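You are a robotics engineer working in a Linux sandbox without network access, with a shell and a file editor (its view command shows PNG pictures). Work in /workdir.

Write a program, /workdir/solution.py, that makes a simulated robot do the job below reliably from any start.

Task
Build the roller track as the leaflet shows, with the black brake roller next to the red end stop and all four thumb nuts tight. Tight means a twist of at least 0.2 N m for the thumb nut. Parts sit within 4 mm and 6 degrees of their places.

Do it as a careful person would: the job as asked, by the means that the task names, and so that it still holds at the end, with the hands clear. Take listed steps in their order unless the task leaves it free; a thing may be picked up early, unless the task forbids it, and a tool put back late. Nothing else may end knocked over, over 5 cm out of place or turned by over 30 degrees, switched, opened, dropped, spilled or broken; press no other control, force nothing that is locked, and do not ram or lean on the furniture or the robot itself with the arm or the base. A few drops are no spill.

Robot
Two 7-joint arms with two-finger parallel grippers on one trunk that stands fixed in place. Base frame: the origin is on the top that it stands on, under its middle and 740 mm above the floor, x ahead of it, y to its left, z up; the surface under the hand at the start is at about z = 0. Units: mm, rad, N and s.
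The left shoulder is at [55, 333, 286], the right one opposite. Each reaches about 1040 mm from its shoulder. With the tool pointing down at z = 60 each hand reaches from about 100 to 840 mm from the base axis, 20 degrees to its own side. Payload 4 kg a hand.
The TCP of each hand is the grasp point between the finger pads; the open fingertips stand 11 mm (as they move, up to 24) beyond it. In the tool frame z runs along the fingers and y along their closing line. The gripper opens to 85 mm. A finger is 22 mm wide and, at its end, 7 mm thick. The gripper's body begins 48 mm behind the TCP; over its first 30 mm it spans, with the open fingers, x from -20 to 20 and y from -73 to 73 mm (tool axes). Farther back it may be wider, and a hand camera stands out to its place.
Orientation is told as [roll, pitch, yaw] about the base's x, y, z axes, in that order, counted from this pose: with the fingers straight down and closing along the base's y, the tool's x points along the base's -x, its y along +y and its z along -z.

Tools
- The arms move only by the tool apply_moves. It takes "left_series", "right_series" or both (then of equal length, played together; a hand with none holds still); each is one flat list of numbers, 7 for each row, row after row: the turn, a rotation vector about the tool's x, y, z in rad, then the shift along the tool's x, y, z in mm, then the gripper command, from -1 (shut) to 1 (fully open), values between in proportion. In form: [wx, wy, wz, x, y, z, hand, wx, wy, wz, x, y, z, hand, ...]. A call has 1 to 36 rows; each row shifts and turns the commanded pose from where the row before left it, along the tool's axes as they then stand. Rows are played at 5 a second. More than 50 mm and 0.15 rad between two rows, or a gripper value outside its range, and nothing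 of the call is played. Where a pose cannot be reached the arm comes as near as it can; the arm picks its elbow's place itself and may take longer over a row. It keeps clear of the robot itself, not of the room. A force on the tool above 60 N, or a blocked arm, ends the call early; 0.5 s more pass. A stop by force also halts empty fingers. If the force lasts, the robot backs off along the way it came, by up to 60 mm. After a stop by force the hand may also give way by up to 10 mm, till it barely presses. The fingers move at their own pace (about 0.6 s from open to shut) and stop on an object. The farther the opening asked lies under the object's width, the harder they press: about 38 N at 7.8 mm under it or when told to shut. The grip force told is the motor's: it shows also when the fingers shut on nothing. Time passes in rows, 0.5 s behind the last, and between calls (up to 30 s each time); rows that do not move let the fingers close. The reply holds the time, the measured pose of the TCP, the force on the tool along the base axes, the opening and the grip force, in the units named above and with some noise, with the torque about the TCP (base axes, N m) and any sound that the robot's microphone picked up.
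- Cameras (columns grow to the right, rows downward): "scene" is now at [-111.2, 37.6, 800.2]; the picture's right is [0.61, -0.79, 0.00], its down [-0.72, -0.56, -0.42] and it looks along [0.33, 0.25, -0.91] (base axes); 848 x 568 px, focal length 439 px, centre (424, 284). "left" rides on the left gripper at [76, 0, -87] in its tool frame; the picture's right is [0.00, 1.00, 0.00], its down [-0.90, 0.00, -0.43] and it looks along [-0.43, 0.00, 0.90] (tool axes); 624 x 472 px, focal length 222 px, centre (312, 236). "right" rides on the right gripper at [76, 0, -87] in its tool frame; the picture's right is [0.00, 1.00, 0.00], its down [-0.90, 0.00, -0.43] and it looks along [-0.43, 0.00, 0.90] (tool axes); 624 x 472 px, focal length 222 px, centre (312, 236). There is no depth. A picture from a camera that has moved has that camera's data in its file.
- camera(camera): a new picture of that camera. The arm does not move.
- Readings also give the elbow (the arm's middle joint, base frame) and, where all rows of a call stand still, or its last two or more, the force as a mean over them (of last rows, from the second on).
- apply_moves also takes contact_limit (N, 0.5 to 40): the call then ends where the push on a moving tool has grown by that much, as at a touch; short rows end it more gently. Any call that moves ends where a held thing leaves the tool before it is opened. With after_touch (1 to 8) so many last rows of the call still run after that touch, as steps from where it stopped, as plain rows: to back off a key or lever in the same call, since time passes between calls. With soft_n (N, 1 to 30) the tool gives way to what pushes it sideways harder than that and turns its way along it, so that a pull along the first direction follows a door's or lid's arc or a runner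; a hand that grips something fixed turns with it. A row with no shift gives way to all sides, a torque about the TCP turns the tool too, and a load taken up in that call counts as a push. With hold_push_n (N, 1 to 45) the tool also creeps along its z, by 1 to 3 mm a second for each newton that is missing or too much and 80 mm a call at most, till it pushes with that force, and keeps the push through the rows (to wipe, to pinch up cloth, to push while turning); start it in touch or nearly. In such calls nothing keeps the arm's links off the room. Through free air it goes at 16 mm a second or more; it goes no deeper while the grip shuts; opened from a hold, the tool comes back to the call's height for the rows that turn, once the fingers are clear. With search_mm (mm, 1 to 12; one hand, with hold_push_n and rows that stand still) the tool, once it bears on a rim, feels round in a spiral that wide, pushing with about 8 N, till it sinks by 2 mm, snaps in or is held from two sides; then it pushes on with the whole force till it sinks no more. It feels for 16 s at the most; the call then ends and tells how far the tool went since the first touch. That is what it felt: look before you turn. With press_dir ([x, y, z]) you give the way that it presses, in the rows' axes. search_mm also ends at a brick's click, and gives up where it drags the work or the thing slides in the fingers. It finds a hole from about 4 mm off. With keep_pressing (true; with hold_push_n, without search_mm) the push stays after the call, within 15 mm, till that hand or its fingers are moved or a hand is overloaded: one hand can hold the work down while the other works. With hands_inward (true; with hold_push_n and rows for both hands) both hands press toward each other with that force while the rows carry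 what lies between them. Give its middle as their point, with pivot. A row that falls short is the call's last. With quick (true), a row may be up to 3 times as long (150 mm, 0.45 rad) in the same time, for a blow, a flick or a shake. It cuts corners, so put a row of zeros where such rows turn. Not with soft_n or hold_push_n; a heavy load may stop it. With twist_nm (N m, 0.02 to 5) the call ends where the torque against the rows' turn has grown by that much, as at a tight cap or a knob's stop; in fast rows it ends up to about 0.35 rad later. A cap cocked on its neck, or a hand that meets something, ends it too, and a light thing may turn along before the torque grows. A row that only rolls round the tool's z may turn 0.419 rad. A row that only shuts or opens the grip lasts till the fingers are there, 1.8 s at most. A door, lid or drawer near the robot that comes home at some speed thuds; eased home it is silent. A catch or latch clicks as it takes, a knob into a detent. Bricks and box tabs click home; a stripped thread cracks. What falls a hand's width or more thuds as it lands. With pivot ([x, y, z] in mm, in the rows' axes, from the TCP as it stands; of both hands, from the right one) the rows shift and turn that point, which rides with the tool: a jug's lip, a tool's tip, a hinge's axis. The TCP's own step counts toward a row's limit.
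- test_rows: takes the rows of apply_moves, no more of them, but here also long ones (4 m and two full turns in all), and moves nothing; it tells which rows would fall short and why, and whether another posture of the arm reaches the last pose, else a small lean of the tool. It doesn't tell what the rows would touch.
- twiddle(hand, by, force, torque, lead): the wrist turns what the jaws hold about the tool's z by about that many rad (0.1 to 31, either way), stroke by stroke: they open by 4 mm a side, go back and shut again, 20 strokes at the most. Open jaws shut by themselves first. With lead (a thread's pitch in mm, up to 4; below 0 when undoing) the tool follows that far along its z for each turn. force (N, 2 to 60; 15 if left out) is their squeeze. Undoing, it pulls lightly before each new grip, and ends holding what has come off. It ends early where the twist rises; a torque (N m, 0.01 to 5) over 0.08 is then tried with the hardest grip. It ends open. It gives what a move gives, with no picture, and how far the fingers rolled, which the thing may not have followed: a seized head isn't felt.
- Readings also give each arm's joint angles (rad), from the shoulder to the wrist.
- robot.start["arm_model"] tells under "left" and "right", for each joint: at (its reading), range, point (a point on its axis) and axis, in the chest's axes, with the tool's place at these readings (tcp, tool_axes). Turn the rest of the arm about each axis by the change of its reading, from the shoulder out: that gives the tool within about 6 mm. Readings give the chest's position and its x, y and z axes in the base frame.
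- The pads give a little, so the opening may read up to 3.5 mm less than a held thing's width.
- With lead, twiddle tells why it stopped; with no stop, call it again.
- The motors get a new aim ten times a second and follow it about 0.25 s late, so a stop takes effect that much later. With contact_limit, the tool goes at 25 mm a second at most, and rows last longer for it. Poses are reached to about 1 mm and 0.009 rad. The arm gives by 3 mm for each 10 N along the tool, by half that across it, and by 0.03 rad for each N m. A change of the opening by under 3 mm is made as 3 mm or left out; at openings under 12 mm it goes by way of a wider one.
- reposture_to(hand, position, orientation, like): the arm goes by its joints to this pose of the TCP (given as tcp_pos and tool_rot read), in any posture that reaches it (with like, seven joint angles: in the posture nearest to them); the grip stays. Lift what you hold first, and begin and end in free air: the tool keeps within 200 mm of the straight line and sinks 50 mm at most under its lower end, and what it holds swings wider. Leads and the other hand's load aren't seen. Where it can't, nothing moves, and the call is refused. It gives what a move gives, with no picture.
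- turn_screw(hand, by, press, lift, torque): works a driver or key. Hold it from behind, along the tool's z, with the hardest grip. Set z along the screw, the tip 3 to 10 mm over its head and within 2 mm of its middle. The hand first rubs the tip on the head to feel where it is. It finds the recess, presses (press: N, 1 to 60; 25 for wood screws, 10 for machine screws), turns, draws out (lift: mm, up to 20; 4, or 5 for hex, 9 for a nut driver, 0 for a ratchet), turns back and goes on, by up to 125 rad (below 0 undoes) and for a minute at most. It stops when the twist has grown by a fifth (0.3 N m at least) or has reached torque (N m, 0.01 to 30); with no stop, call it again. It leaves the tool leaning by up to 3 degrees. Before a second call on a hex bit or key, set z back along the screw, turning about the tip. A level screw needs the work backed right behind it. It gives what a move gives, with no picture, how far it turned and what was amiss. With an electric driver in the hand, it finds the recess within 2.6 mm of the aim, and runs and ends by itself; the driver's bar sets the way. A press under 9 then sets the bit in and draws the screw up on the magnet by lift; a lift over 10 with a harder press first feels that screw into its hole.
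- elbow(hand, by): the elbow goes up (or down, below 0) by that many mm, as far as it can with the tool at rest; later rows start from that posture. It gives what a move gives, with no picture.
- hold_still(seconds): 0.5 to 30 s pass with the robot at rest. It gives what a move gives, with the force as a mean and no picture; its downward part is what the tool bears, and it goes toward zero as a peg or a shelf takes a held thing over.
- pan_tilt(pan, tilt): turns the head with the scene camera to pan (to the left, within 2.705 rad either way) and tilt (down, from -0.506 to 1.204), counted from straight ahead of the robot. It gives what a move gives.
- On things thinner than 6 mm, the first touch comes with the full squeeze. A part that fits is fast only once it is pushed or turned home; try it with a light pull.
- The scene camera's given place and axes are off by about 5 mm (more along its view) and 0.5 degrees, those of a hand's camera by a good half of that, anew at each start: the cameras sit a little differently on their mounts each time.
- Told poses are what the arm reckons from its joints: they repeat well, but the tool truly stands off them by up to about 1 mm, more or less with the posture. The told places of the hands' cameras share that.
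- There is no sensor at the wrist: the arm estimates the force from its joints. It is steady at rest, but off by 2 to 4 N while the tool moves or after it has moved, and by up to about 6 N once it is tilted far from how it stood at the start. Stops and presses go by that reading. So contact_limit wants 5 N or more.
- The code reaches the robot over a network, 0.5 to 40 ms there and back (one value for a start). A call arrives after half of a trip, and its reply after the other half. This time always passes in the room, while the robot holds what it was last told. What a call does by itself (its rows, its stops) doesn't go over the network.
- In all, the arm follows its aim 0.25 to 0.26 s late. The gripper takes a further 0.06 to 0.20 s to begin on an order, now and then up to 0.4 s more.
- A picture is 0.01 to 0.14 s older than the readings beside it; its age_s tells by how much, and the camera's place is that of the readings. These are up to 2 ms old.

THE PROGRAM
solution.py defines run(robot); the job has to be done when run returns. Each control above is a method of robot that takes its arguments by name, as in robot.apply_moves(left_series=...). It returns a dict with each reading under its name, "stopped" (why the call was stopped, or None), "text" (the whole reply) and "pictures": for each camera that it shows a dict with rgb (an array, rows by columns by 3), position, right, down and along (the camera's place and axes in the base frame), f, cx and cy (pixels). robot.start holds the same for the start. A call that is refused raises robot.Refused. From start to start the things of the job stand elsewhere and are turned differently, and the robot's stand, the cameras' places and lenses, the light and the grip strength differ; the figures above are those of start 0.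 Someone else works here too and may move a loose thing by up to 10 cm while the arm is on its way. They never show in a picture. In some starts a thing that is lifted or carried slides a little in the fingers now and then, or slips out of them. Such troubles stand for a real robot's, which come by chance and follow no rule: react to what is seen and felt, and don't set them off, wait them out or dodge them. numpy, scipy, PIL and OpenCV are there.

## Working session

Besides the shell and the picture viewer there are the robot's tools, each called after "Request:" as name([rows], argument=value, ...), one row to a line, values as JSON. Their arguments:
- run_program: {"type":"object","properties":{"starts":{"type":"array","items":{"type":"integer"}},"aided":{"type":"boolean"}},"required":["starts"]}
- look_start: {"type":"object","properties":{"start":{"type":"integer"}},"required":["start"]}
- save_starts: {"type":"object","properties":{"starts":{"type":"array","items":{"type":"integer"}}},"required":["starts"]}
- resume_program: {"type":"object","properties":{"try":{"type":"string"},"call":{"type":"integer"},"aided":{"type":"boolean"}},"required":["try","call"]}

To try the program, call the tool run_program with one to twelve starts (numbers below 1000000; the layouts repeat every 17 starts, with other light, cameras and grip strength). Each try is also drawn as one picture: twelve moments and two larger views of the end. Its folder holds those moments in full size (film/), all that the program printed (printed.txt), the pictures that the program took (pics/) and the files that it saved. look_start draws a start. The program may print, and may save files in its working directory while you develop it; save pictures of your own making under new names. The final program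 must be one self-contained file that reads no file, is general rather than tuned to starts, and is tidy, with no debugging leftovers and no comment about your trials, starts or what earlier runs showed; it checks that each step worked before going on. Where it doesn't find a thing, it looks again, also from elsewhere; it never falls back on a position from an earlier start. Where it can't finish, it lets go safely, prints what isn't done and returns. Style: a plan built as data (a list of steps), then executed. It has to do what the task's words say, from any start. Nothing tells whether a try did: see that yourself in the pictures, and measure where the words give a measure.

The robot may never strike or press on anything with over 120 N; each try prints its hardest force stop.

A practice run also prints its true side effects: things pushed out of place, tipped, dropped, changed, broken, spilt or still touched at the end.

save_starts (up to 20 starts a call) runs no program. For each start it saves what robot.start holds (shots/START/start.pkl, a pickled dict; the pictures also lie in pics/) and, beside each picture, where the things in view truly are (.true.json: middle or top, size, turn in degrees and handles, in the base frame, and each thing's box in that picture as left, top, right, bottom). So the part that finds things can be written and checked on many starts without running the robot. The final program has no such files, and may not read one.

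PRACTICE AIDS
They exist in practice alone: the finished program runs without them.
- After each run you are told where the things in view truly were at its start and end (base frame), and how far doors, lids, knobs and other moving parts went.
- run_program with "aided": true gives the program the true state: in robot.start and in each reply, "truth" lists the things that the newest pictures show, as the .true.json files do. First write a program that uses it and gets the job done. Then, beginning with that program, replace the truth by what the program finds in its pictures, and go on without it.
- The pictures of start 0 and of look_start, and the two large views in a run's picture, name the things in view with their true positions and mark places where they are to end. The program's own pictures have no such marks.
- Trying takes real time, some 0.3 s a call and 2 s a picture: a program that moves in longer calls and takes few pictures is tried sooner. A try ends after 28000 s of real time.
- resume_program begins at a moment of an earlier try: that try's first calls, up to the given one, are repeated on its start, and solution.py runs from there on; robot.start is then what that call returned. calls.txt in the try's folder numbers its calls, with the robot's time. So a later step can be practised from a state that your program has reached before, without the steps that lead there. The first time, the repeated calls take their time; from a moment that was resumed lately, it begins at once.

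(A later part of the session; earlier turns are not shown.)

View /workdir/runs/080_start1061/film.png

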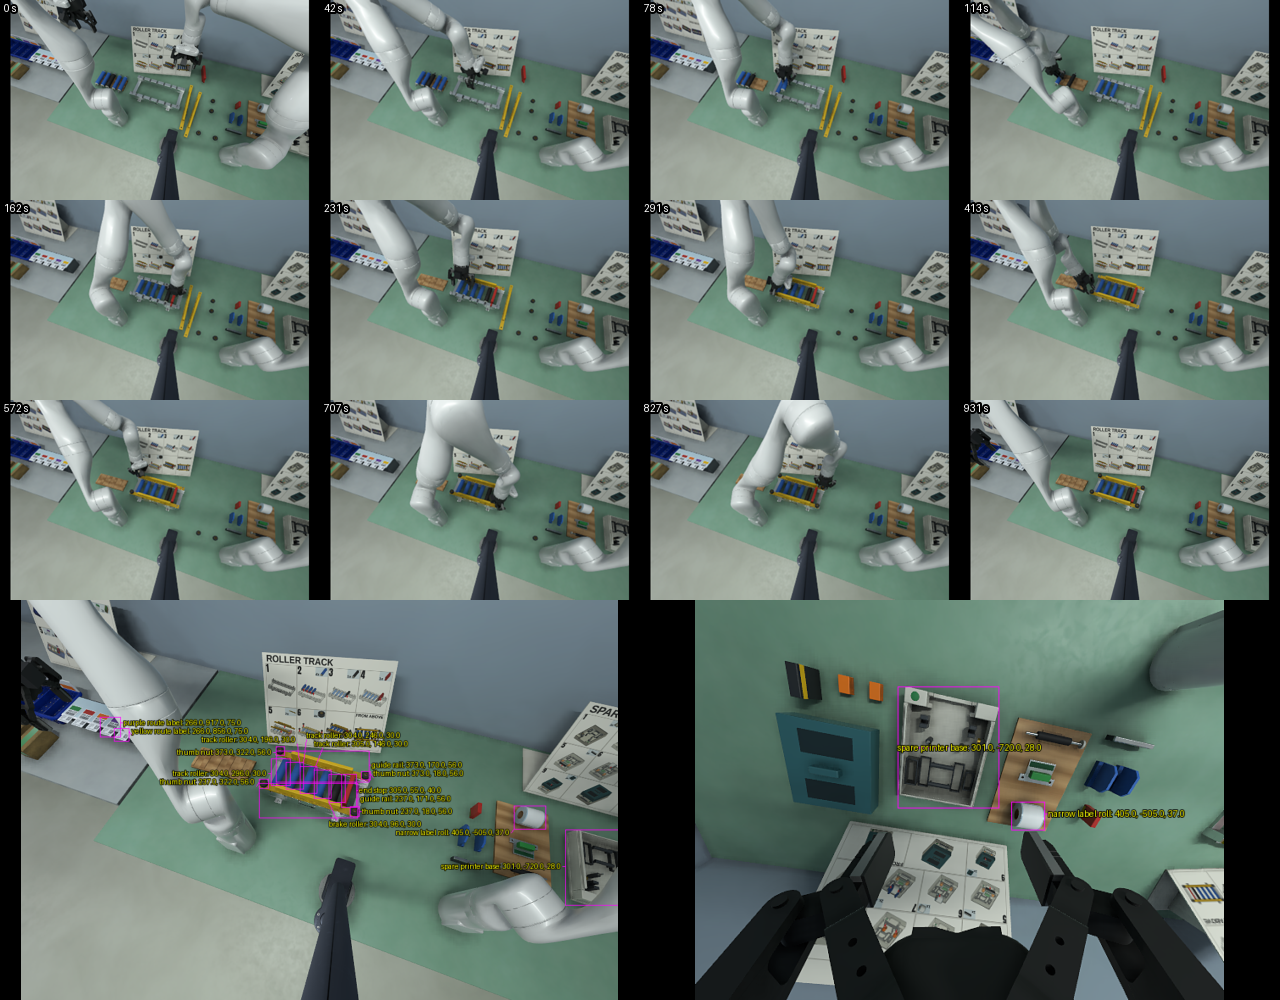

